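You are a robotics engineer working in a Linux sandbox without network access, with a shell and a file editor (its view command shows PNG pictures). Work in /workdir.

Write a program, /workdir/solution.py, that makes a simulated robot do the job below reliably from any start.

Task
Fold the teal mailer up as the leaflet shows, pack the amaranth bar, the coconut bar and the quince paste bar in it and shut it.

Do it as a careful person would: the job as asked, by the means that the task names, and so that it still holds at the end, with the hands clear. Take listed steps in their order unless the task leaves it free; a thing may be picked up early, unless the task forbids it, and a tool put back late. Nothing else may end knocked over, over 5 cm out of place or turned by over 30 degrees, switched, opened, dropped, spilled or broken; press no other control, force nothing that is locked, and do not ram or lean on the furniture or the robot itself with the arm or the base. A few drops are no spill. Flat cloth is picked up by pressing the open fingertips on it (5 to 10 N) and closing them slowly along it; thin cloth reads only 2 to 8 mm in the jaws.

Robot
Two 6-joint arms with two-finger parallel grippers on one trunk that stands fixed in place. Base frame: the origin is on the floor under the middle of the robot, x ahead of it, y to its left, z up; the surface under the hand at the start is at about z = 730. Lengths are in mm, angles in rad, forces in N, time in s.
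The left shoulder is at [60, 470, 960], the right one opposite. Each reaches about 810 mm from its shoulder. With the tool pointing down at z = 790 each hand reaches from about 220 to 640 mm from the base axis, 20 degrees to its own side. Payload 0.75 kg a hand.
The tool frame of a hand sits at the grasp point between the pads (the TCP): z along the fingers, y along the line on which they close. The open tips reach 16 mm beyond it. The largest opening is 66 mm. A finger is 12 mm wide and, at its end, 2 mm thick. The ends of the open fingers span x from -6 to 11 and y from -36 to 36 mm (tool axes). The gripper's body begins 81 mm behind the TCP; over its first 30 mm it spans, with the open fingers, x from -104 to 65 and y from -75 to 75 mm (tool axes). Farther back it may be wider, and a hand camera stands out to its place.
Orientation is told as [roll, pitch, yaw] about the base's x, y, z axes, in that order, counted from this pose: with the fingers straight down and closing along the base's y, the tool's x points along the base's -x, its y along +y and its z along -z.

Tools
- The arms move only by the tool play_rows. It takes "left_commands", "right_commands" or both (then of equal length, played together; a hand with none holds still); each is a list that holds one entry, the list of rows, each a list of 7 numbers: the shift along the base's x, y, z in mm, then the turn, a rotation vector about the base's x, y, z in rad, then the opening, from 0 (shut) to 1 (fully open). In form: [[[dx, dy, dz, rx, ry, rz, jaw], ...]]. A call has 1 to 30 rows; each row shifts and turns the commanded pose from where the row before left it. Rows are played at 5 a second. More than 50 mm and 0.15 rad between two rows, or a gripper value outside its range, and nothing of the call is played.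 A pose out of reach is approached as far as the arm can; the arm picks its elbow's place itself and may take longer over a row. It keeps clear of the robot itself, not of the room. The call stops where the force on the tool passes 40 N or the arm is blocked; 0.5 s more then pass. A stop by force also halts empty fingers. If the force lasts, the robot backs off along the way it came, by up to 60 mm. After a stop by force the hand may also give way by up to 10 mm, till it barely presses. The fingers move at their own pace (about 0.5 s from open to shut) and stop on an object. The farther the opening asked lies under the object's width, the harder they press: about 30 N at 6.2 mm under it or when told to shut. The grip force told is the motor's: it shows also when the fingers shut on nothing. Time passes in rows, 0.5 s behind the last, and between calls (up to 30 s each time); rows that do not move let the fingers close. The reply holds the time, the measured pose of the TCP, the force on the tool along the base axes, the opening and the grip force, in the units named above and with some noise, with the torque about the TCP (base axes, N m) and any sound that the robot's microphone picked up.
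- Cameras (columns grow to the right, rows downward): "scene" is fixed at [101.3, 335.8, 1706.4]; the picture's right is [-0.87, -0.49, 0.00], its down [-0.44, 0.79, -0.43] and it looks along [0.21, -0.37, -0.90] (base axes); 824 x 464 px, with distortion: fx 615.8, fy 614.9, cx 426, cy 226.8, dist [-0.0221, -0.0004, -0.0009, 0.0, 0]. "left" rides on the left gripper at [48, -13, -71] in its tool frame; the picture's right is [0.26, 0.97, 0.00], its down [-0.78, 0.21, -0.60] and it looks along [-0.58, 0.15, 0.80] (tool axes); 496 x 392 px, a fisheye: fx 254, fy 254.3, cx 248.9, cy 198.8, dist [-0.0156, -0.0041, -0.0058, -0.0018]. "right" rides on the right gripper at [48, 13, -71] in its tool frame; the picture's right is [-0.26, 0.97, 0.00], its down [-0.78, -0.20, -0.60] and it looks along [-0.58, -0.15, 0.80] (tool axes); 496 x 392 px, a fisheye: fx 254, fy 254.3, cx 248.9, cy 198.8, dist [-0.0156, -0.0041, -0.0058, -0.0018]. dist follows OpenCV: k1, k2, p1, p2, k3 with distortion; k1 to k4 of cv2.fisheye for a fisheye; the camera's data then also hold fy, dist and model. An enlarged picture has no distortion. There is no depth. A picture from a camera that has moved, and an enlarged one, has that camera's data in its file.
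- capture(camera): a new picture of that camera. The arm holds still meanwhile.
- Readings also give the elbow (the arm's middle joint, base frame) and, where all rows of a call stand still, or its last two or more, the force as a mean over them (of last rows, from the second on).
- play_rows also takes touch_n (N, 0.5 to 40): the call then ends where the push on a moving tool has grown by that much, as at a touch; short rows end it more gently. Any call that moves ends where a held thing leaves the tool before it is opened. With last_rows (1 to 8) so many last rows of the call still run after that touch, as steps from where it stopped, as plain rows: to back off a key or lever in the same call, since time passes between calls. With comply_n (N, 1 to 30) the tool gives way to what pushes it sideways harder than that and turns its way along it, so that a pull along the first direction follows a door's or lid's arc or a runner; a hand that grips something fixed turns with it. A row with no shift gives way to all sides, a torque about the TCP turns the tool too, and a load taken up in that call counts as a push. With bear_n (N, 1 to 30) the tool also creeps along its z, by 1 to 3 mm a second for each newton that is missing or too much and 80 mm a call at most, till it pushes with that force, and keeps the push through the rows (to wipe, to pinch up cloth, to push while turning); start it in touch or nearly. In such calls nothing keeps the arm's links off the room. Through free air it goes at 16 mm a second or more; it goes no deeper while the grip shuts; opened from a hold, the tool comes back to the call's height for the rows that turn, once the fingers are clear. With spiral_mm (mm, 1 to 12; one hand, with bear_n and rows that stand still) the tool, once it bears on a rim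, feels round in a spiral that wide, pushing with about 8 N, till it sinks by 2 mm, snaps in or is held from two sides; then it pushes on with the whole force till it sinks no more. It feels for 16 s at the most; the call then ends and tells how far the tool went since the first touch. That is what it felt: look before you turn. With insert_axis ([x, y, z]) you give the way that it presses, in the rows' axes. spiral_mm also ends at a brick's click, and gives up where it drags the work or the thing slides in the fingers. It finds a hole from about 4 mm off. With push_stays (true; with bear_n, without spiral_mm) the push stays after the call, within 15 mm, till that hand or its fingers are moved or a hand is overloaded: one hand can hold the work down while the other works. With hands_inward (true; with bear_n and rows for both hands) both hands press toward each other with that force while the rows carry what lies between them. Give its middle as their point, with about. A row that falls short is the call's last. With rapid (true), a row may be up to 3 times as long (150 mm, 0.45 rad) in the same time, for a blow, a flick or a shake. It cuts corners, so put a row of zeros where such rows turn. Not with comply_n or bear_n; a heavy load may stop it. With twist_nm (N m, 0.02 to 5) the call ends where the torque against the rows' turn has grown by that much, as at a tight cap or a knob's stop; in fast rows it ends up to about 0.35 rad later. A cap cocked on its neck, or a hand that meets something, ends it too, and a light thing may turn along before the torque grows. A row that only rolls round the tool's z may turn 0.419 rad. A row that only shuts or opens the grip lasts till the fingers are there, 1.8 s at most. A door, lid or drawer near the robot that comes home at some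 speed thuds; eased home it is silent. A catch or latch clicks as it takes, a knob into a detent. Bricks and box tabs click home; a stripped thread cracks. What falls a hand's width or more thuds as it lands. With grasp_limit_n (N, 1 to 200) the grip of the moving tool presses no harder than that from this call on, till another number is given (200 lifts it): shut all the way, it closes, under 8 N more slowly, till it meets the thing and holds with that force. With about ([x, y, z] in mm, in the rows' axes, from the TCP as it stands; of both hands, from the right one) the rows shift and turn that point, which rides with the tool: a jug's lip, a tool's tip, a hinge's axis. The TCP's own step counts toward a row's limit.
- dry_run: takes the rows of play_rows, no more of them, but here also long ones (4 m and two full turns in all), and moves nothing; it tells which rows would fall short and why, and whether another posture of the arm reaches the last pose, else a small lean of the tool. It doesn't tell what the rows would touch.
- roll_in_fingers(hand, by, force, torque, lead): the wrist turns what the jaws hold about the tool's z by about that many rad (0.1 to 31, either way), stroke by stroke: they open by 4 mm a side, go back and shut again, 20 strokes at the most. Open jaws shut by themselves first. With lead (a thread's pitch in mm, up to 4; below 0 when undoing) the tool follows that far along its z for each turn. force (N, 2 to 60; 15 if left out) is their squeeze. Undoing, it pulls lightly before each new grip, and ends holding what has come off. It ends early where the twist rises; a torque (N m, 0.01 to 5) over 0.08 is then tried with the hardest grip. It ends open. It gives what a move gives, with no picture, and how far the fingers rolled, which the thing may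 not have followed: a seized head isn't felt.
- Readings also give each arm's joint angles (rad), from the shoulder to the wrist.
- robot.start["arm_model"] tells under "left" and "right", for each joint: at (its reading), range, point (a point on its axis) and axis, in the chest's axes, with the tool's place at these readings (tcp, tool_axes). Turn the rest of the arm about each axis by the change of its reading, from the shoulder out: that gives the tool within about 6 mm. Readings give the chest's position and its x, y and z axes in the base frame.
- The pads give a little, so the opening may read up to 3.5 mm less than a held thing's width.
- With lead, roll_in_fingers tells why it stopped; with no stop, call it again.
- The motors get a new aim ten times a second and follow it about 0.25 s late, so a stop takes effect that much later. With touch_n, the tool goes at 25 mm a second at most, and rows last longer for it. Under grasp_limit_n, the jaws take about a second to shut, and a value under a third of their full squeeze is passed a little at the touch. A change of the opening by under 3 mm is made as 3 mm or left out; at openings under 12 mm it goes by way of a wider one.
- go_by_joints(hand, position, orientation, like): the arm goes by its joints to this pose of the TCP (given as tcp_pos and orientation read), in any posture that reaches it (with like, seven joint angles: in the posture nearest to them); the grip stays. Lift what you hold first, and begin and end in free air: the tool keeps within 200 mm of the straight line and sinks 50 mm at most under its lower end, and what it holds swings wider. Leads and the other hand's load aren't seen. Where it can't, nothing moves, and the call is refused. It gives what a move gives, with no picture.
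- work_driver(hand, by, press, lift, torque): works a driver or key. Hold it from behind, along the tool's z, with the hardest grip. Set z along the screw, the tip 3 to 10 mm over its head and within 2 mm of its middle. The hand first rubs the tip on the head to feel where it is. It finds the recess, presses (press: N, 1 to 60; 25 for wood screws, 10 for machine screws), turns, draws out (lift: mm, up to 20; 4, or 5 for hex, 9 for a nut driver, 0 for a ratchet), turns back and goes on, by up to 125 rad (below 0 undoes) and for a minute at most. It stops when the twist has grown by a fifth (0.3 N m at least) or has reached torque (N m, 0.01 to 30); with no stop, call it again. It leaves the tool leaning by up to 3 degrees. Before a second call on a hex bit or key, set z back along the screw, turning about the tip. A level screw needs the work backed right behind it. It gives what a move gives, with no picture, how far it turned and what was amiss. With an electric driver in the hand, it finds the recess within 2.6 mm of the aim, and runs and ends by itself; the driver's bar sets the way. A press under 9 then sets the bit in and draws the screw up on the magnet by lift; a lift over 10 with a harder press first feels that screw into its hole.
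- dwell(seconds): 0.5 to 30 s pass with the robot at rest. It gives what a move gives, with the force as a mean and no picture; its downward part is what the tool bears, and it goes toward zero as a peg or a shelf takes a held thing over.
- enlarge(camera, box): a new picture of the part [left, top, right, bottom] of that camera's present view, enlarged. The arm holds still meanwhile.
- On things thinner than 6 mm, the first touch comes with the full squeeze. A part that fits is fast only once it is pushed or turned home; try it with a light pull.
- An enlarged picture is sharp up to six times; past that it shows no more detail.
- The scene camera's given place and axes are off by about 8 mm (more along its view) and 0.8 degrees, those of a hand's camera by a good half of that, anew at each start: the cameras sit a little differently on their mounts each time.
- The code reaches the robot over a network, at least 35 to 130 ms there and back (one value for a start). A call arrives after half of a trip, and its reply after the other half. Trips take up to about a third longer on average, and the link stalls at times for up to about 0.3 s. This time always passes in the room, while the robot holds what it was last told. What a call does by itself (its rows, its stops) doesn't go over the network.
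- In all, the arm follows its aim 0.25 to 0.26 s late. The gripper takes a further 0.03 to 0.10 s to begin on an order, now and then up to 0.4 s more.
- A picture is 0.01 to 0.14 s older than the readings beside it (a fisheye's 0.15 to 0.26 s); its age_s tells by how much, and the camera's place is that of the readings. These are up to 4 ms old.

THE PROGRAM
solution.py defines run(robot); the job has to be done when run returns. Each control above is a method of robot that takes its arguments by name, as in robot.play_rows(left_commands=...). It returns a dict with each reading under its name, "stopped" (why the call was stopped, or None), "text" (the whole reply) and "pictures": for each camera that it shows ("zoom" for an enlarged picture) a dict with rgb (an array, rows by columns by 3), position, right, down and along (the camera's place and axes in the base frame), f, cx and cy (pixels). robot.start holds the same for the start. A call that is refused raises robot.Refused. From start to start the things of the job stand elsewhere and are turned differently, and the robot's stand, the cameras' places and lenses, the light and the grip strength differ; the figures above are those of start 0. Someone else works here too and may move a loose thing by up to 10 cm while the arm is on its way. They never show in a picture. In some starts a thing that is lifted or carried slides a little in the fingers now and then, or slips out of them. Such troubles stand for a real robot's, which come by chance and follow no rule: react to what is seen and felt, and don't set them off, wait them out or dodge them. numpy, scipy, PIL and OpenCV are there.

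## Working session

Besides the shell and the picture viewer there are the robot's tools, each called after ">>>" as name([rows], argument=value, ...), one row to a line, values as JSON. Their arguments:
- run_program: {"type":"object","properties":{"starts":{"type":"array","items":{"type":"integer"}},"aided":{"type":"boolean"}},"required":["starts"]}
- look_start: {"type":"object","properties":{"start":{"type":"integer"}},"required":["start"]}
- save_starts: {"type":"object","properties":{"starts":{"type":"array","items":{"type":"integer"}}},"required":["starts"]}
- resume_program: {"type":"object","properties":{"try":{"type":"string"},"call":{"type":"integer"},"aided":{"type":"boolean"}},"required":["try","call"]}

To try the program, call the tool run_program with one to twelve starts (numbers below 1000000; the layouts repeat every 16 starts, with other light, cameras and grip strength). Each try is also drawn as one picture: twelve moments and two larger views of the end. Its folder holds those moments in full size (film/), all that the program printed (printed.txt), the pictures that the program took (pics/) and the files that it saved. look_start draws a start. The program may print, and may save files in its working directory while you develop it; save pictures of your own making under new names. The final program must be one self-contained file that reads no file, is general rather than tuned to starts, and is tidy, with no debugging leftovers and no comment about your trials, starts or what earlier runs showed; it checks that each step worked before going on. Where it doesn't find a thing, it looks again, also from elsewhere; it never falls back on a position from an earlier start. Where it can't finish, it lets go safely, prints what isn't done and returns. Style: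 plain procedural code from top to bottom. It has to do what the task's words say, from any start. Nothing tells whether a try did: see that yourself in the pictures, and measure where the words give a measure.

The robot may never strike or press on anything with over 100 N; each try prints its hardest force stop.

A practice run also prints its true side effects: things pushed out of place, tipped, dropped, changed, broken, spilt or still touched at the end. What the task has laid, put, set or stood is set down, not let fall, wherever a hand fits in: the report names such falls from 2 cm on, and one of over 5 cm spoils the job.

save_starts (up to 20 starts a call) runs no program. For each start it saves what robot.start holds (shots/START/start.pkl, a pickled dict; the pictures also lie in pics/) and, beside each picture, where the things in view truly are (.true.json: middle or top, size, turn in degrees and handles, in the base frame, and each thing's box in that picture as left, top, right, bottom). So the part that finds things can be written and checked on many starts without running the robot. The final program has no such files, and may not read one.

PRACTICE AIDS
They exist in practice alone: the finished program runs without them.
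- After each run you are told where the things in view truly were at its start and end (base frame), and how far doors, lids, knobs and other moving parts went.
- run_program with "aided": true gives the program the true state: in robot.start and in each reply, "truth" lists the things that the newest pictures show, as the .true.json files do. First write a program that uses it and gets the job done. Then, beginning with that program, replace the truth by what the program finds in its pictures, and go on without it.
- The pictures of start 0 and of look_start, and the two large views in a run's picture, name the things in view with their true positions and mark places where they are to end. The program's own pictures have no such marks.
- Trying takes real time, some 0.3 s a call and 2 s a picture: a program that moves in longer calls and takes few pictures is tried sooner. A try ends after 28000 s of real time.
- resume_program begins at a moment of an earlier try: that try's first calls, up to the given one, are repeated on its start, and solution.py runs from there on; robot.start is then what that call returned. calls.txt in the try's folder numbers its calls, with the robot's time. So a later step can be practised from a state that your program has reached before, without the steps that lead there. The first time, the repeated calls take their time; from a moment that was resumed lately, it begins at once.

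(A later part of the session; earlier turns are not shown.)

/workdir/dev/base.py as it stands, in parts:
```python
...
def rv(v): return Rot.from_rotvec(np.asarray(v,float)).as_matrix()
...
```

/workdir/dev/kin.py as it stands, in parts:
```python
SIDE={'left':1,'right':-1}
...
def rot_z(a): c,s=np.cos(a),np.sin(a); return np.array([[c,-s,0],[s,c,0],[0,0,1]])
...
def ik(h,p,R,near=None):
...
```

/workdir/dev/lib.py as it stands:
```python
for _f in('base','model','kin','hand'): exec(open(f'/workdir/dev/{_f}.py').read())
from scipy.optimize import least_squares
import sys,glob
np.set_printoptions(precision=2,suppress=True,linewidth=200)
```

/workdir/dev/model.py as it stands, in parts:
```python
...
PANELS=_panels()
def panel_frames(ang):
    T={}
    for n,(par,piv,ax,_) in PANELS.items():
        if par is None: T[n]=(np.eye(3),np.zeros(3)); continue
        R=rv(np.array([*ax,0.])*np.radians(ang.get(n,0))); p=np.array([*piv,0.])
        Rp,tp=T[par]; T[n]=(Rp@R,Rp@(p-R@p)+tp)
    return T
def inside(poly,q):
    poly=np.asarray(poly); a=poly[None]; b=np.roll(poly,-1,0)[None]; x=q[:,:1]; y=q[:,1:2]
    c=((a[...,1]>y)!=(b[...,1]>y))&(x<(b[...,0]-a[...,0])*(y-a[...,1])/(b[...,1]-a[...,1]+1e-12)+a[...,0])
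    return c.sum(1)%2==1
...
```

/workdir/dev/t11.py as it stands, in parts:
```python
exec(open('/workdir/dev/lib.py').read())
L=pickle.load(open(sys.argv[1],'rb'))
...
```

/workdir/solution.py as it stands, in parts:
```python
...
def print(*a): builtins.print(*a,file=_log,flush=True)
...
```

View /tmp/a.png

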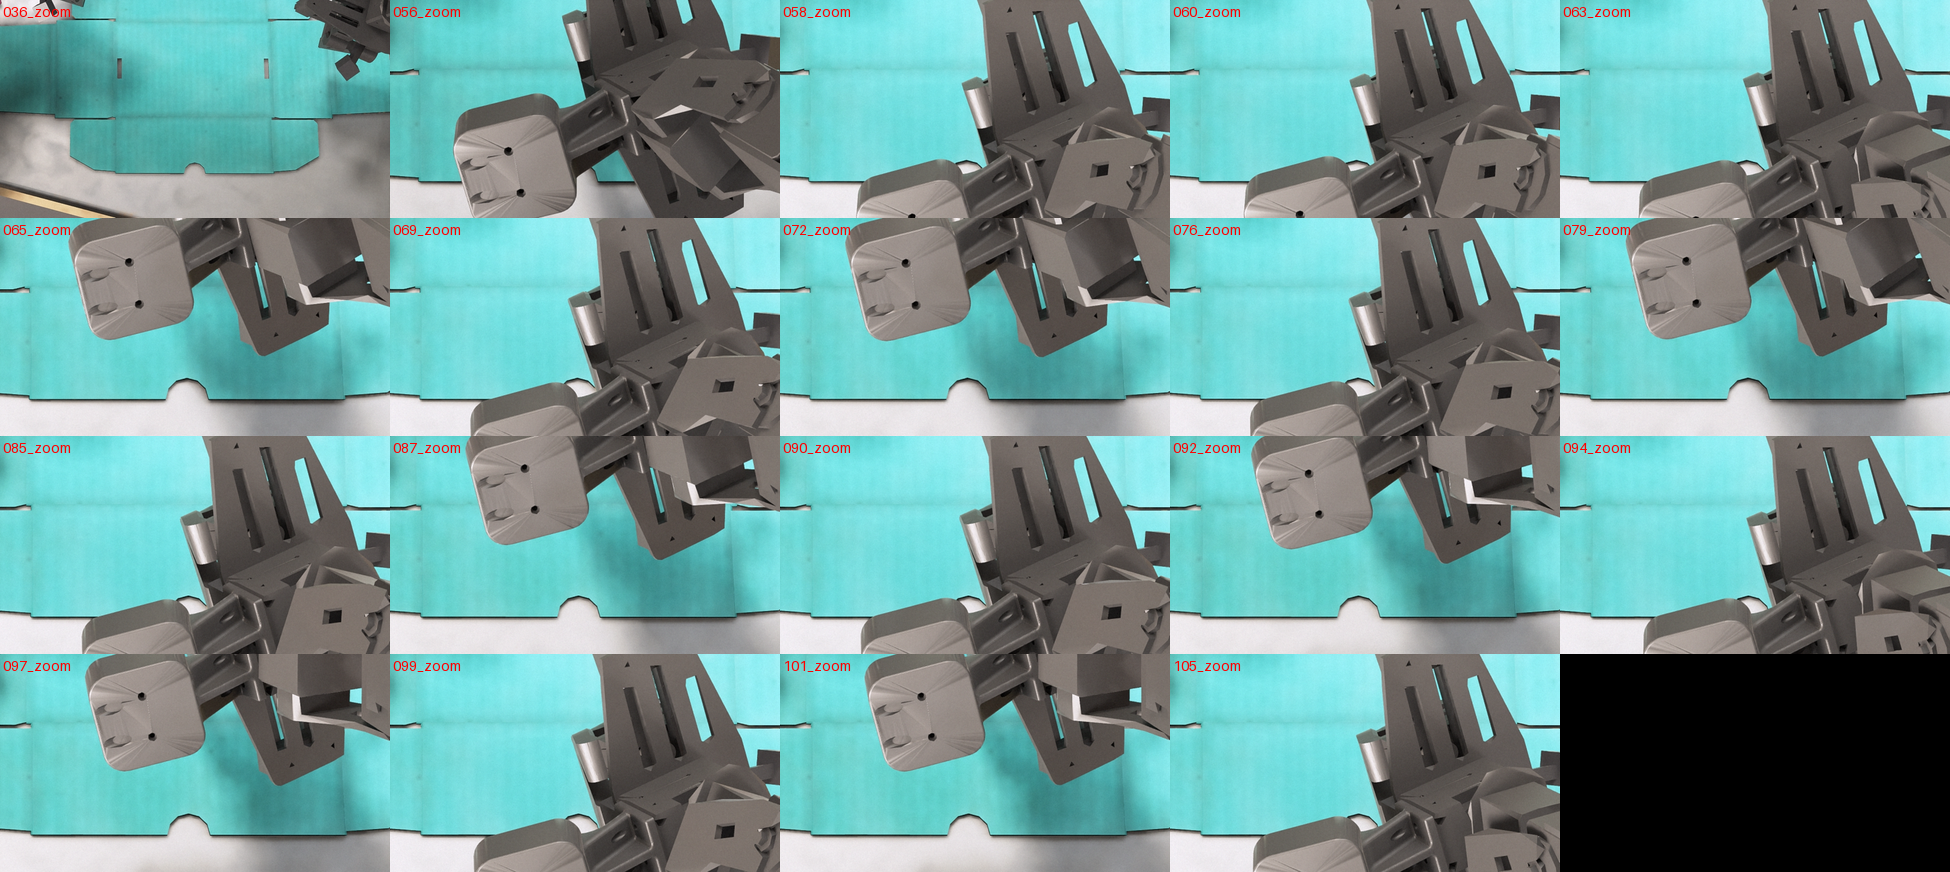

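```bash
cd /workdir; cat > dev/pl.py <<'E'
exec(open('/workdir/dev/lib.py').read())
np.set_printoptions(precision=0,suppress=True,linewidth=200)
TIP=np.array([3.5,0,17.3])
def ori(lean,az,spin):
    a=np.radians(az); return rv(np.radians(lean)*np.array([-np.sin(a),np.cos(a),0]))@rot_z(np.radians(spin))@np.diag([1.,-1,-1])
def boxes(h):
    s=-SIDE[h]
    return np.array([[-21,21,-75,75,-98,-73],[-40,30,-22,22,-135,-85],[-114,-62,-24,24,-137,-94],[-65,-38,-15,15,-134,-110],[42,64,13*s-13,13*s+13,-92,-70],[20,45,7*s-8,7*s+8,-90,-82],[-32,32,-32,32,-200,-135],[-45,45,-45,45,-255,-200]],float)
BN=['rail','motor','housing','bracket','cube','stalk','wrist','wrist2']
def body_d(h,q):
    B=boxes(h); d=np.maximum(B[None,:,0::2]-q[:,None],q[:,None]-B[None,:,1::2])
    return np.linalg.norm(np.maximum(d,0),axis=2)+np.minimum(d.max(2),0)
def fing_d(q,w,s):
    a=17.3-q[:,2]; ac=np.clip(a,0,90); y=q[:,1]*s-w/2
    dx=np.maximum((np.maximum(-1.55-.339*ac,-26)-q[:,0])*.95,(q[:,0]-np.minimum(8.5+.209*ac+np.clip(ac-52,0,10),30))*.98)
    dy=np.maximum(np.minimum(.088*ac,6)-y,(y-np.minimum(1+.408*ac,27))*.93); dz=np.maximum(-a,a-90)
    d=np.column_stack([dx,dy,dz]); return np.linalg.norm(np.maximum(d,0),axis=1)+np.minimum(d.max(1),0)
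def _pp():
    o={}
    for n,(_,_,_,poly) in PANELS.items():
        poly=np.array(poly,float); lo,hi=poly.min(0),poly.max(0); g=np.array(np.meshgrid(np.arange(lo[0]+2,hi[0],7),np.arange(lo[1]+2,hi[1],7))).reshape(2,-1).T; g=g[inside(poly,g)]
        e=[a+(b-a)*t for a,b in zip(poly,np.roll(poly,-1,0)) for t in np.arange(0,1,3/np.linalg.norm(b-a))]
        g=np.vstack([g,e]); o[n]=np.column_stack([g,0*g[:,0]])
    return o
PP=_pp(); NAMES=list(PP)
def cloud(ang):
    T=panel_frames(ang); return np.vstack([PP[n]@T[n][0].T+T[n][1] for n in NAMES]),np.concatenate([[i]*len(PP[n]) for i,n in enumerate(NAMES)])
def on_panel(ang,n,p):
    R,t=panel_frames(ang)[n]; return R@np.array(p,float)+t
def hand_pts(h,w):
    P=[np.array(np.meshgrid(*[np.linspace(b[2*i],b[2*i+1],max(2,int((b[2*i+1]-b[2*i])/14)+1)) for i in range(3)])).reshape(3,-1).T for b in boxes(h)]
    for s in(1,-1):
        for a in(0,15,30,45,60,75): P.append([[x,s*(w/2+y),17.3-a] for x in(max(-1.55-.339*a,-26),min(8.5+.209*a+np.clip(a-52,0,10),30)) for y in(0,min(1+.408*a,27))])
    return np.vstack(P)
def tcp(tip,R,w=0,f=0): return np.array(tip,float)-R@(TIP+[0,f*w/2,0])
MC=rv([0,0,-np.pi/2])
def assess(h,steps,Rs,c=(410,-100),other=None,low=0,f=0):
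    """steps: (tip,cloud,w,targets). returns dict of minima"""
    o=dict(body=(99,''),fing=(99,''),floor=999,plat=999,q5=9,reach=99,q6=0,q4=0,hand=99,deep=0); c=np.array([*c,731.])
    for k,((tip,(P,L),w,tg),R) in enumerate(zip(steps,Rs)):
        p=tcp(tip,R,w,f); q=(P-p)@R; near=np.abs(q).max(1)<180; q=q[near]; l=L[near]
        d=body_d(h,q)-1.5
        if d.size and d.min()<o['body'][0]: i,j=np.unravel_index(d.argmin(),d.shape); o['body']=(round(d.min()),f'{BN[j]}/{NAMES[l[i]]}@{k}')
        d=np.minimum(fing_d(q,w,1),fing_d(q,w,-1))-1.5; t=np.isin(l,[NAMES.index(n) for n in tg])
        if (~t).any() and d[~t].min()<o['fing'][0]: o['fing']=(round(d[~t].min()),f'{NAMES[l[~t][d[~t].argmin()]]}@{k}')
        if t.any(): o['deep']=min(o['deep'],round(d[t].min()))
        H=hand_pts(h,w)@R.T+p; o['floor']=min(o['floor'],round(H[:-48,2].min())); W=H@MC.T+c
        o['plat']=min(o['plat'],round(np.maximum(W[:,0]-182,W[:,2]-836).min()))
        if other is not None:
            h2,t2,R2,w2=other; q=(H-tcp(t2,R2,w2))@R2; o['hand']=min(o['hand'],round(min(body_d(h2,q).min(),fing_d(q,w2,1).min(),fing_d(q,w2,-1).min())))
        pw=MC@p+c; Rw=MC@R; o['reach']=min(o['reach'],round(605-np.linalg.norm(pw-200*Rw[:,2]-[60,470*SIDE[h],960]))); qq=ik(h,pw,Rw)
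        if qq is not None: o['q5']=min(o['q5'],round(qq[4],2),round(2.3-qq[4],2)); o['q6']=max(o['q6'],round(abs(qq[5]),1)); o['q4']=max(o['q4'],round(abs(qq[3]),1))
    return o
def score(o,low=15,fing=1.5): return min(o['body'][0],o['fing'][0]*fing+8,o['floor']-low+10,o['plat'],o['reach']-5,(o['q5']-.25)*100,(2.9-o['q6'])*50,(2.8-o['q4'])*50,o['hand']-10)
def search(h,steps,leans,azs,spins=range(-180,180,30),top=5,low=15,fing=1.5,**kw):
    out=[]
    for le in leans:
        for az in azs:
            for sp in spins:
                o=assess(h,steps,[ori(le,az,sp)]*len(steps),**kw); out.append((round(score(o,low,fing)),(le,az,sp),o))
    out.sort(key=lambda v:-v[0])
    for s,a,o in out[:top]: show(a,o,s)
def show(a,o,s=''): print(s,a,' '.join(f'{k}={v[0]}({v[1]})' if isinstance(v,tuple) else f'{k}={v}' for k,v in o.items()))
E
cat > dev/p1.py <<'E'
exec(open('/workdir/dev/pl.py').read())
flat=cloud({})
print('tuck carry'); hold=('left',[-40,150,2],ori(45,200,-90),0)
st=[([35,268,0],flat,0,['tuck'])]+[(on_panel({'tuck':a},'tuck',[35,264,0]),cloud({'tuck':a}),0,['tuck']) for a in(30,60)]
search('right',st,(0,10,20,30),(-60,-30,0,30,60),c=(300,-100),other=hold,top=8)
show('hold',assess('left',[(hold[1],flat,0,['lid'])],[hold[2]],c=(300,-100)))
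print('back sweep 1'); hold=('left',[-120,0,2],ori(30,180,-90),0)
def bs(a,off=8): A={'back':a,'tuck':25}; return on_panel(A,'tuck',[55,242,-off]),cloud(A),0,['tuck']
search('right',[bs(a) for a in(0,30,60,100)],(45,55,65),(-30,-15,0,15,30),c=(300,-100),other=hold,low=15)
print('back sweep 2'); hold=('left',[-170,0,2],ori(30,180,-90),0)
search('right',[bs(a) for a in(40,70,100,130,160)],(45,55,65),(-30,-15,0,15,30),c=(410,-100),other=hold,low=45)
W={'back':90,'tuck':25}
print('hold for front'); 
st=[([-50,25,2],cloud({**W,'front':a}),0,['base']) for a in(0,90,130,150)]
search('left',st,(25,35,45),(170,185,200,215),top=6)
E
time python3 dev/p1.py
```

```text
tuck carry
52 (20, -30, -120) body=59(rail/wingR@0) fing=44(lid@0) floor=59 plat=251 q5=0.77 reach=60 q6=0.9 q4=0.2 hand=69 deep=-1
52 (20, -30, -90) body=70(cube/lid@0) fing=47(lid@1) floor=60 plat=266 q5=0.77 reach=58 q6=0.4 q4=0.2 hand=74 deep=-2
52 (20, -30, 0) body=65(rail/wingR@0) fing=45(lid@0) floor=60 plat=261 q5=0.77 reach=60 q6=1.2 q4=0.2 hand=63 deep=-2
51 (20, -30, -150) body=58(rail/wingR@0) fing=44(lid@0) floor=58 plat=249 q5=0.76 reach=61 q6=1.4 q4=0.3 hand=75 deep=-1
51 (20, -30, -60) body=63(cube/wingR@0) fing=45(lid@0) floor=64 plat=250 q5=0.78 reach=58 q6=0.1 q4=0.2 hand=61 deep=-2
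49 (20, -30, -30) body=60(cube/wingR@0) fing=44(lid@0) floor=61 plat=250 q5=0.77 reach=59 q6=0.7 q4=0.2 hand=59 deep=-2
45 (20, -30, -180) body=63(rail/wingR@0) fing=45(lid@0) floor=65 plat=261 q5=0.76 reach=63 q6=2.0 q4=0.3 hand=90 deep=-2
44 (20, -60, -90) body=63(cube/lid@0) fing=44(lid@0) floor=64 plat=234 q5=0.69 reach=67 q6=0.7 q4=0.1 hand=55 deep=-2
 hold body=35(rail/bearL@0) fing=11(wingL@0) floor=12 plat=158 q5=0.29 reach=86 q6=0.1 q4=1.1 hand=99 deep=0
back sweep 1
26 (45, 0, -30) body=45(cube/wingR@0) fing=26(lid@0) floor=31 plat=107 q5=0.74 reach=90 q6=1.4 q4=1.1 hand=99 deep=-4
22 (45, -15, -30) body=34(cube/wingR@0) fing=22(lid@0) floor=27 plat=102 q5=0.48 reach=99 q6=1.7 q4=1.2 hand=99 deep=-4
22 (45, 15, 0) body=64(cube/wingR@0) fing=27(lid@1) floor=27 plat=114 q5=0.97 reach=52 q6=1.7 q4=1.0 hand=99 deep=-4
20 (45, 0, 0) body=52(cube/wingR@0) fing=26(lid@0) floor=25 plat=104 q5=0.74 reach=91 q6=1.9 q4=1.1 hand=99 deep=-4
19 (45, -15, -60) body=38(cube/wingR@0) fing=24(lid@0) floor=24 plat=108 q5=0.49 reach=99 q6=1.2 q4=1.2 hand=99 deep=-4
back sweep 2
28 (45, 0, -120) body=71(motor/wingR@4) fing=25(lid@4) floor=69 plat=45 q5=0.63 reach=33 q6=0.5 q4=1.8 hand=99 deep=-4
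28 (45, 0, -30) body=51(rail/wingR@4) fing=27(lid@4) floor=84 plat=34 q5=0.62 reach=33 q6=2.0 q4=1.8 hand=99 deep=-4
27 (45, 0, -90) body=59(rail/wingR@4) fing=24(lid@4) floor=70 plat=37 q5=0.62 reach=32 q6=1.0 q4=1.8 hand=99 deep=-4
27 (45, 0, -60) body=51(rail/wingR@4) fing=25(lid@4) floor=71 plat=33 q5=0.62 reach=32 q6=1.5 q4=1.8 hand=99 deep=-4
24 (55, 0, -30) body=42(rail/wingR@4) fing=26(lid@0) floor=67 plat=24 q5=0.82 reach=42 q6=2.3 q4=1.9 hand=99 deep=-4
hold for front
-3 (25, 185, 90) body=-3(stalk/wingL@3) fing=1(bearL@3) floor=51 plat=130 q5=0.8 reach=42 q6=2.5 q4=0.3 hand=99 deep=0
-3 (25, 215, 120) body=-3(cube/wingL@0) fing=-6(front@2) floor=51 plat=104 q5=0.64 reach=55 q6=1.7 q4=0 hand=99 deep=0
-4 (35, 185, 90) body=-4(stalk/wingL@0) fing=1(bearL@0) floor=32 plat=128 q5=0.59 reach=67 q6=2.8 q4=0.7 hand=99 deep=0
-4 (35, 200, 120) body=-4(rail/lid@0) fing=-6(front@3) floor=32 plat=109 q5=0.41 reach=81 q6=2.1 q4=0.5 hand=99 deep=0
-5 (25, 185, 60) body=-4(stalk/wingL@0) fing=-7(bearL@0) floor=52 plat=134 q5=0.8 reach=43 q6=3.0 q4=0.3 hand=99 deep=-1
-5 (25, 200, 90) body=-5(cube/wingL@0) fing=0(front@3) floor=51 plat=114 q5=0.68 reach=53 q6=2.4 q4=0.2 hand=99 deep=0
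real	0m9.875s
user	0m9.091s
sys	0m0.866s
```

```bash
cd /workdir; ls; ls dev; wc -l dev/*.py; cat dev/mk.sh dev/lg.sh
```

```text
dev
geo.py
pics
runs
shots
show.py
solution.py
start0
base.py
cal_all.pkl
e1.py
e10.py
e2.py
e3.py
e4.py
e5.py
e6.py
e7.py
e8.py
e9.py
exp.py
hand.py
kin.py
lay.py
lg.sh
lib.py
mk.sh
model.py
mont.py
mot.py
mot2.py
p1.py
pl.py
rect.png
rect.py
rect2.py
t1.py
t10.py
t11.py
t2.py
t3.py
t4.py
t5.py
t6.py
t7.py
t8.py
t9.py
   66 dev/base.py
   15 dev/e1.py
   19 dev/e10.py
   14 dev/e2.py
   21 dev/e3.py
   10 dev/e4.py
   18 dev/e5.py
   15 dev/e6.py
   17 dev/e7.py
   24 dev/e8.py
   20 dev/e9.py
   42 dev/exp.py
   37 dev/hand.py
   28 dev/kin.py
   13 dev/lay.py
    4 dev/lib.py
   77 dev/model.py
   13 dev/mont.py
  134 dev/mot.py
   47 dev/mot2.py
   15 dev/p1.py
   63 dev/pl.py
   21 dev/rect.py
   21 dev/rect2.py
   14 dev/t1.py
   14 dev/t10.py
   17 dev/t11.py
   17 dev/t2.py
   56 dev/t3.py
   14 dev/t4.py
   22 dev/t5.py
    5 dev/t6.py
   11 dev/t7.py
   29 dev/t8.py
   10 dev/t9.py
  963 total
cd /workdir; cat > solution.py <<F
import builtins
_log=open('log.txt','w')
def print(*a): builtins.print(*a,file=_log,flush=True)
F
cat dev/base.py dev/model.py dev/kin.py dev/hand.py dev/mot.py dev/mot2.py dev/$1.py >> solution.py
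d=$(ls -d /workdir/runs/* | tail -1); echo $d; grep -v '^mount' $d/log.txt | tail -n +${1:-1} | cut -c1-230
```

```bash
cd /workdir/dev; cat base.py model.py kin.py hand.py
```

```text
import numpy as np, cv2, pickle
from scipy.spatial.transform import Rotation as Rot
R0=np.diag([-1.,1.,-1.])
def unit(v):
    v=np.asarray(v,float); return v/np.linalg.norm(v)
def rv(v): return Rot.from_rotvec(np.asarray(v,float)).as_matrix()
def logR(R): return Rot.from_matrix(R).as_rotvec()
def pose_of(r,h):
    return np.array(r[h+'_tcp_pos'],float), Rot.from_euler('xyz',r[h+'_orientation']).as_matrix()@R0
def frame(z,y):
    z=unit(z); y=np.asarray(y,float); y=unit(y-z*(y@z)); return np.column_stack([np.cross(y,z),y,z])
def cam_of(p):
    return np.array(p['position'],float), np.column_stack([p['right'],p['down'],p['along']]).astype(float)
def project(p,X,pose=None):
    t,R=pose if pose is not None else cam_of(p)
    q=(np.atleast_2d(X)-t)@R
    x,y=q[:,0]/q[:,2],q[:,1]/q[:,2]
    m=p.get('model'); fy=p.get('fy',p['f'])
    if m=='fisheye':
        r=np.hypot(q[:,0],q[:,1])+1e-9; th=np.arctan2(r,q[:,2]); k=p['dist']; t2=th*th
        d=th*(1+t2*(k[0]+t2*(k[1]+t2*(k[2]+t2*k[3])))); x,y=q[:,0]/r*d,q[:,1]/r*d
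    elif m is not None:
        k=p['dist']; r2=x*x+y*y; g=1+r2*(k[0]+r2*(k[1]+r2*k[4]))
        x,y=x*g+2*k[2]*x*y+k[3]*(r2+2*x*x), y*g+k[2]*(r2+2*y*y)+2*k[3]*x*y
    return np.column_stack([p['f']*x+p['cx'],fy*y+p['cy']])
class S: pass
def init(robot):
    S.robot=robot; S.r=robot.start; S.cmd={h:pose_of(robot.start,h) for h in('left','right')}
    S.jaw={h:robot.start[h+'_width']/66 for h in('left','right')}; S.jaw={h:min(1,max(0,v)) for h,v in S.jaw.items()}; S.log=[]; S.truth={}
    note(robot.start)
def note(r):
    for t in r.get('truth') or []: S.truth[t['name']]=t
def rows_to(p0,Ra,p1,Rb,j,n):
    d=(p1-p0)/n; w=logR(Rb@Ra.T)/n
    return [[*map(float,d),*map(float,w),float(j)]]*n
def play(rows,**kw):
    r=S.robot.play_rows(**{h+'_commands':[v] for h,v in rows.items()},**kw); S.r=r
    for h,v in rows.items():
        p,R=S.cmd[h]
        for q in v: p=p+q[:3]; R=rv(q[3:6])@R
        S.cmd[h]=(p,R); S.jaw[h]=v[-1][6]
    if r['stopped']:
        print('STOP',r['stopped'])
        for h in rows: S.cmd[h]=pose_of(r,h)
    S.log.append((dict(S.cmd),{k:v for k,v in r.items() if k not in('pictures','truth')}))
    return r
def go(h,p,R=None,j=None,step=30,turn=.12,**kw):
    p0,Ra=S.cmd[h]; p=np.array(p,float); R=Ra if R is None else R; j=S.jaw[h] if j is None else j
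    n=max(1,int(np.ceil(max(np.linalg.norm(p-p0)/step,np.linalg.norm(logR(R@Ra.T))/turn))))
    rows=rows_to(p0,Ra,p,R,j,n)
    for i in range(0,n,30):
        r=play({h:rows[i:i+30]},**kw)
        if r['stopped']: break
    return r
def st(h,tag=''):
    p,R=pose_of(S.r,h); c,Rc=S.cmd[h]
    print(tag,h,'p',p.round(1),'err',(p-c).round(1),np.degrees(logR(R@Rc.T)).round(1),'F',S.r[h+'_ft_force'],'w',S.r[h+'_width'])
def cap(c):
    r=S.robot.capture(camera=c); note(r); return r['pictures'][c]
def zoom(c,box):
    r=S.robot.enlarge(camera=c,box=[float(b) for b in box]); note(r); return r['pictures']['zoom']
def zoom_at(X,half):
    p=S.scene
    u=project(p,X)[0]; d=np.linalg.norm(np.array(X)-p['position']); a=half*p['f']/d; b=a*464/824
    return zoom('scene',[max(0,u[0]-a),max(0,u[1]-b),min(823,u[0]+a),min(463,u[1]+b)])
def save(name,o): pickle.dump(o,open(name,'wb'))
def _mir(pts): return pts+[(-x,y) for x,y in pts[::-1]]
def _panels():
    P={}
    P['base']=(None,None,None,_mir([(83.3,-51.5),(83.3,51.5)]))
    P['front']=('base',(0,-51.5),(-1,0),_mir([(1,-99.2),(6,-100.8),(9.4,-104.4),(11.2,-110.1),(80.3,-110.1),(80.3,-51.5)]))
    P['back']=('base',(0,51.5),(1,0),_mir([(80.3,51.5),(80.3,110.6)]))
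    P['lid']=('back',(0,110.6),(1,0),_mir([(72.6,110.6),(72.6,210)]))
    P['tuck']=('lid',(0,210),(1,0),_mir([(67.5,210),(67.5,241.4),(65.9,249.3),(61,256.6),(54.2,261.2),(45.7,262.9)]))
    for n,s in(('R',1),('L',-1)):
        def f(pts): return [(s*x,y) for x,y in pts][::s]
        ax=(0,-s)
        P['outer'+n]=('base',(s*83.3,0),ax,f([(83.3,-51.6),(89,-53),(142.4,-53),(142.4,53),(89,53),(83.3,51.6)]))
        P['top'+n]=('outer'+n,(s*142.4,0),ax,f([(142.4,-48.7),(149.2,-48.4),(149.2,48.4),(142.4,48.7)]))
        P['inner'+n]=('top'+n,(s*149.2,0),ax,f([(149.2,-48.4),(205.6,-45.5),(205.6,45.5),(149.2,48.4)]))
        P['fear'+n]=('front',(s*79.9,0),ax,f([(79.9,-108),(101.8,-106.8),(127,-92.4),(127,-59),(122.8,-54.7),(79.9,-54.7)]))
        P['bear'+n]=('back',(s*79.9,0),ax,f([(79.9,54.7),(122.8,54.7),(127,59),(127,92.4),(101.8,106.8),(79.9,108)]))
        P['wing'+n]=('lid',(s*72.1,0),ax,f([(72.1,113.4),(80,114.4),(85.8,116.7),(96.6,123.6),(105.8,132.6),(114,143),(121.9,155.6),(121.9,186),(72.1,204.2)]))
    return P
PANELS=_panels()
def panel_frames(ang):
    T={}
    for n,(par,piv,ax,_) in PANELS.items():
        if par is None: T[n]=(np.eye(3),np.zeros(3)); continue
        R=rv(np.array([*ax,0.])*np.radians(ang.get(n,0))); p=np.array([*piv,0.])
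        Rp,tp=T[par]; T[n]=(Rp@R,Rp@(p-R@p)+tp)
    return T
def inside(poly,q):
    poly=np.asarray(poly); a=poly[None]; b=np.roll(poly,-1,0)[None]; x=q[:,:1]; y=q[:,1:2]
    c=((a[...,1]>y)!=(b[...,1]>y))&(x<(b[...,0]-a[...,0])*(y-a[...,1])/(b[...,1]-a[...,1]+1e-12)+a[...,0])
    return c.sum(1)%2==1
def flat_edges(step=5):
    pts=[];nrm=[]
    for n,(_,_,_,poly) in PANELS.items():
        poly=np.array(poly,float)
        for a,b in zip(poly,np.roll(poly,-1,0)):
            L=np.linalg.norm(b-a)
            if L<4: continue
            d=(b-a)/L; k=max(1,int(L/step))
            for t in (np.arange(k)+.5)/k: pts.append(a+(b-a)*t); nrm.append((d[1],-d[0]))
    pts=np.array(pts); nrm=np.array(nrm); ok=np.ones(len(pts),bool)
    for n,(_,_,_,poly) in PANELS.items():
        for g in(1.2,3,6): ok&=~inside(poly,pts+nrm*g)
    return pts[ok],nrm[ok]
def tealness(rgb):
    f=cv2.GaussianBlur(rgb.astype(np.float32),(0,0),.7); r,g,b=f[...,0],f[...,1],f[...,2]
    return (np.minimum(g,b*1.15)-r)/(g+25), f.max(2)
def sample(im,u):
    return cv2.remap(im,u[...,0].astype(np.float32),u[...,1].astype(np.float32),cv2.INTER_LINEAR,borderValue=float('nan'))
def fit_flat(p,pose,prior=(15,.08),ranges=(25,16,10,6,4,3,3),dbg=False):
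    """pose: camera in blank frame (z=0 mid card)"""
    E,N=flat_edges(); E=np.column_stack([E,np.full(len(E),.4)]); N=np.column_stack([N,0*N[:,0]])
    f=cv2.GaussianBlur(p['rgb'].astype(np.float32),(0,0),.6); ch=f[...,1]*.6+f[...,2]*.4-f[...,0]; T,V=tealness(p['rgb'])
    t0,Rr=pose; x=np.zeros(6)
    def P(x): return t0+x[:3], rv(x[3:])@Rr
    for rg in ranges:
        u=project(p,E,P(x)); n=project(p,E+N*.5,P(x))-u; tg=project(p,E+np.cross(N,[0,0,1])*.5,P(x))-u
        tg/=np.linalg.norm(tg,axis=1)[:,None]; n=n-tg*(n*tg).sum(1)[:,None]; n/=np.linalg.norm(n,axis=1)[:,None]
        s=np.arange(-rg-3,rg+3.1,.5); U=u[:,None]+n[:,None]*s[None,:,None]
        c=sample(ch,U); tt=sample(T,U); v=sample(V,U); k=5
        sc=np.nan_to_num(c[:,:-2*k]-c[:,2*k:],nan=-1); good=(tt[:,:-2*k]>.2)&(tt[:,2*k:]<.15)&(v[:,2*k:]>.5*v[:,:-2*k])
        g=np.nan_to_num(c[:,k-1:-k-1]-c[:,k+1:len(s)-k+1]); sc=np.where(good,g*np.exp(-.5*(s[k:-k]/rg/1.2)**2),0)
        i=sc.argmax(1); ok=(sc.max(1)>3)&(i>0)&(i<sc.shape[1]-1); i=np.clip(i,1,sc.shape[1]-2); a=np.arange(len(i))
        g0,g1,g2=g[a,i-1],g[a,i],g[a,i+1]; off=s[k:-k][i]+.5*np.clip(.5*(g0-g2)/np.minimum(g0-2*g1+g2,-1e-6),-1,1)
        tgt=(u+n*off[:,None])[ok]; nn=n[ok]; EE=E[ok]
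        def res(x): return ((project(p,EE,P(x))-tgt)*nn).sum(1)
        for it in range(4):
            r=res(x); J=np.column_stack([(res(x+d)-r)/e for d,e in zip(np.diag([.01]*3+[1e-4]*3),[.01]*3+[1e-4]*3)])
            w=1/(1+(r/(rg/5))**2); Wp=np.diag([prior[0]**-2]*3+[prior[1]**-2]*3)
            H=(J.T*w)@J/2+Wp; x=x-np.linalg.solve(H,(J.T*w)@r/2+Wp@x)
    r=res(x)
    if dbg:
        im=p['rgb'].copy()
        for q in project(p,E,P(x)): cv2.circle(im,tuple(np.round(q).astype(int)),1,(255,0,0),-1)
        for q in tgt: im[int(round(q[1])),int(round(q[0]))]=(255,255,0)
        return P(x),(int((abs(r)<1.5).sum()),np.median(abs(r)),np.sqrt(np.diag(np.linalg.inv(H)))),im
    return P(x),(int((abs(r)<1.5).sum()),np.median(abs(r)),np.sqrt(np.diag(np.linalg.inv(H))))
CAM={'left':(np.array([48,-13,-71.]),np.array([[.26,.97,0],[-.78,.21,-.6],[-.58,.15,.8]]).T)}
SIDE={'left':1,'right':-1}
LINKS=np.array([(0,0,0),(60,0,300),(0,0,0),(0,0,300),(0,0,0),(0,0,200.)])
QLO=np.array([-3.05,-1.81,.035,-3.05,-1.83,-3.05]); QHI=np.array([3.05,1.22,3.1,3.05,2.19,3.05])
def rot_y(a): c,s=np.cos(a),np.sin(a); return np.array([[c,0,s],[0,1,0],[-s,0,c]])
def rot_z(a): c,s=np.cos(a),np.sin(a); return np.array([[c,-s,0],[s,c,0],[0,0,1]])
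def chain(h,q):
    s=SIDE[h]; p=np.array([60.,470*s,960.]); R=np.eye(3); P=[];A=[]
    for i,(a,d) in enumerate(zip(q,LINKS)):
        P.append(p)
        if i in(1,2,4): A.append(R[:,1]); R=R@rot_y(a)
        else: A.append(-s*R[:,2]); R=R@rot_z(-s*a)
        p=p+R@d
    return np.array(P),np.array(A),p,R
def jac(h,q):
    P,A,p,R=chain(h,q); return np.vstack([np.cross(A,p-P).T/1000,A.T])
def ik(h,p,R,near=None):
    s=SIDE[h]; w=p-200*R[:,2]-[60,470*s,960]; r=np.hypot(w[0],w[1]); d=np.hypot(r,w[2]); a=np.hypot(60,300)
    if d>a+299: return None
    az=np.arctan2(w[1],w[0]); up=np.arctan2(r,w[2])-np.arccos(np.clip((a*a+d*d-300**2)/(2*a*d),-1,1))
    q2=up-np.arctan2(60,300); q3=np.pi-np.arccos(np.clip((a*a+300**2-d*d)/(2*a*300),-1,1))+np.arctan2(60,300)
    W=(rot_z(az)@rot_y(q2+q3)).T@R; out=[]
    for g in(1,-1):
        q5=g*np.arccos(np.clip(W[2,2],-1,1)); q4=np.arctan2(g*W[1,2],g*W[0,2]); q6=np.arctan2(g*W[2,1],-g*W[2,0])
        out.append(np.array([-s*az,q2,q3,-s*q4,q5,-s*q6]))
    if near is None: return out[0]
    return min(out,key=lambda q:np.abs(q-near)[3:5].sum())
def joints(r,h):
    q=np.array(r[h+'_joint angles'])[[0,1,3,4,5,6]]; return q
FG=[8.5,-1.55,17.3,.99,.209,.408,.339,.088,-.08]
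def mount0(h):
    s=1 if h=='left' else -1
    R=np.array([[.2559*s,-.7758,-.5767],[.9667,.2054*s,.1526*s],[0,-.5966,.8025]]); u,_,vt=np.linalg.svd(R)
    return np.array([48.2,-12.75*s,-70.6]),u@vt
def fpts(g,w):
    xa,xb,za,t,d1x,d1y,d2x,d2y,g0=g; P=[];D=[]
    for s in(1,-1):
        y=w/2+g0
        for a in np.linspace(2,36,18): P.append([xa+d1x*a,s*(y+t+d1y*a),za-a]); D.append([d1x,s*d1y,-1])
        for a in np.linspace(.15,.85,7): P.append([xa+(xb-xa)*a,s*y,za]); D.append([1,0,0])
        for a in np.linspace(2,44,18): P.append([xb-d2x*a,s*(y+d2y*a),za-a]); D.append([d2x,-s*d2y,1])
    return np.array(P),np.array(D)
def cpose(h,x):
    t,R=mount0(h); return t+x[:3],rv(x[3:])@R
def fit_mount(h,p,w):
    from scipy.optimize import least_squares
    P,D=fpts(FG,w)
    def normals(x):
        pose=cpose(h,x); u=project(p,P,pose); tg=project(p,P+D*.1,pose)-u; tg/=np.linalg.norm(tg,axis=1)[:,None]
        n=np.column_stack([tg[:,1],-tg[:,0]]); c=np.repeat([u[:43].mean(0),u[43:].mean(0)],43,0); n*=np.sign(((u-c)*n).sum(1))[:,None]
        return u,n
    V=cv2.GaussianBlur(p['rgb'].astype(np.float32).max(2),(0,0),.6); G=np.log(V+30); best=None
    for dz in(-9,-4.5,0,4.5,9):
      for dx in np.arange(-10,10.1,1.25):
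        for dy in np.arange(-10,10.1,1.25):
            x=np.r_[mount0(h)[1]@[dx,dy,dz],0,0,0]; u,n=normals(x)
            sc=np.nansum(np.clip(sample(G,(u+3*n)[None])-sample(G,(u-3*n)[None]),-.5,.5))
            if best is None or sc>best[0]: best=(sc,x)
    x=best[1]
    for rg in(7,4,2,2):
        u,n=normals(x); s=np.arange(-rg-1,rg+1.1,.5)
        c=sample(V,u[:,None]+n[:,None]*s[None,:,None]); gr=np.nan_to_num(c[:,2:]-c[:,:-2]); i=np.clip(gr.argmax(1),1,gr.shape[1]-2); a=np.arange(len(i))
        g0,g1,g2=gr[a,i-1],gr[a,i],gr[a,i+1]; off=s[1:-1][i]+.5*np.clip(.5*(g0-g2)/np.minimum(g0-2*g1+g2,-1e-6),-1,1); ok=g1>8; tg=u+n*off[:,None]
        o=least_squares(lambda x:np.r_[((project(p,P,cpose(h,x))-tg)*n).sum(1)*ok,x/[4,4,4,.004,.004,.004]*.5],x,loss='cauchy',f_scale=max(.7,rg/5),x_scale=[1,1,1,.005,.005,.005]); x=o.x
    print('mount',h,x[:3].round(1),np.degrees(x[3:]).round(2),np.median(abs(o.fun[:86])).round(2))
    return cpose(h,x)
```

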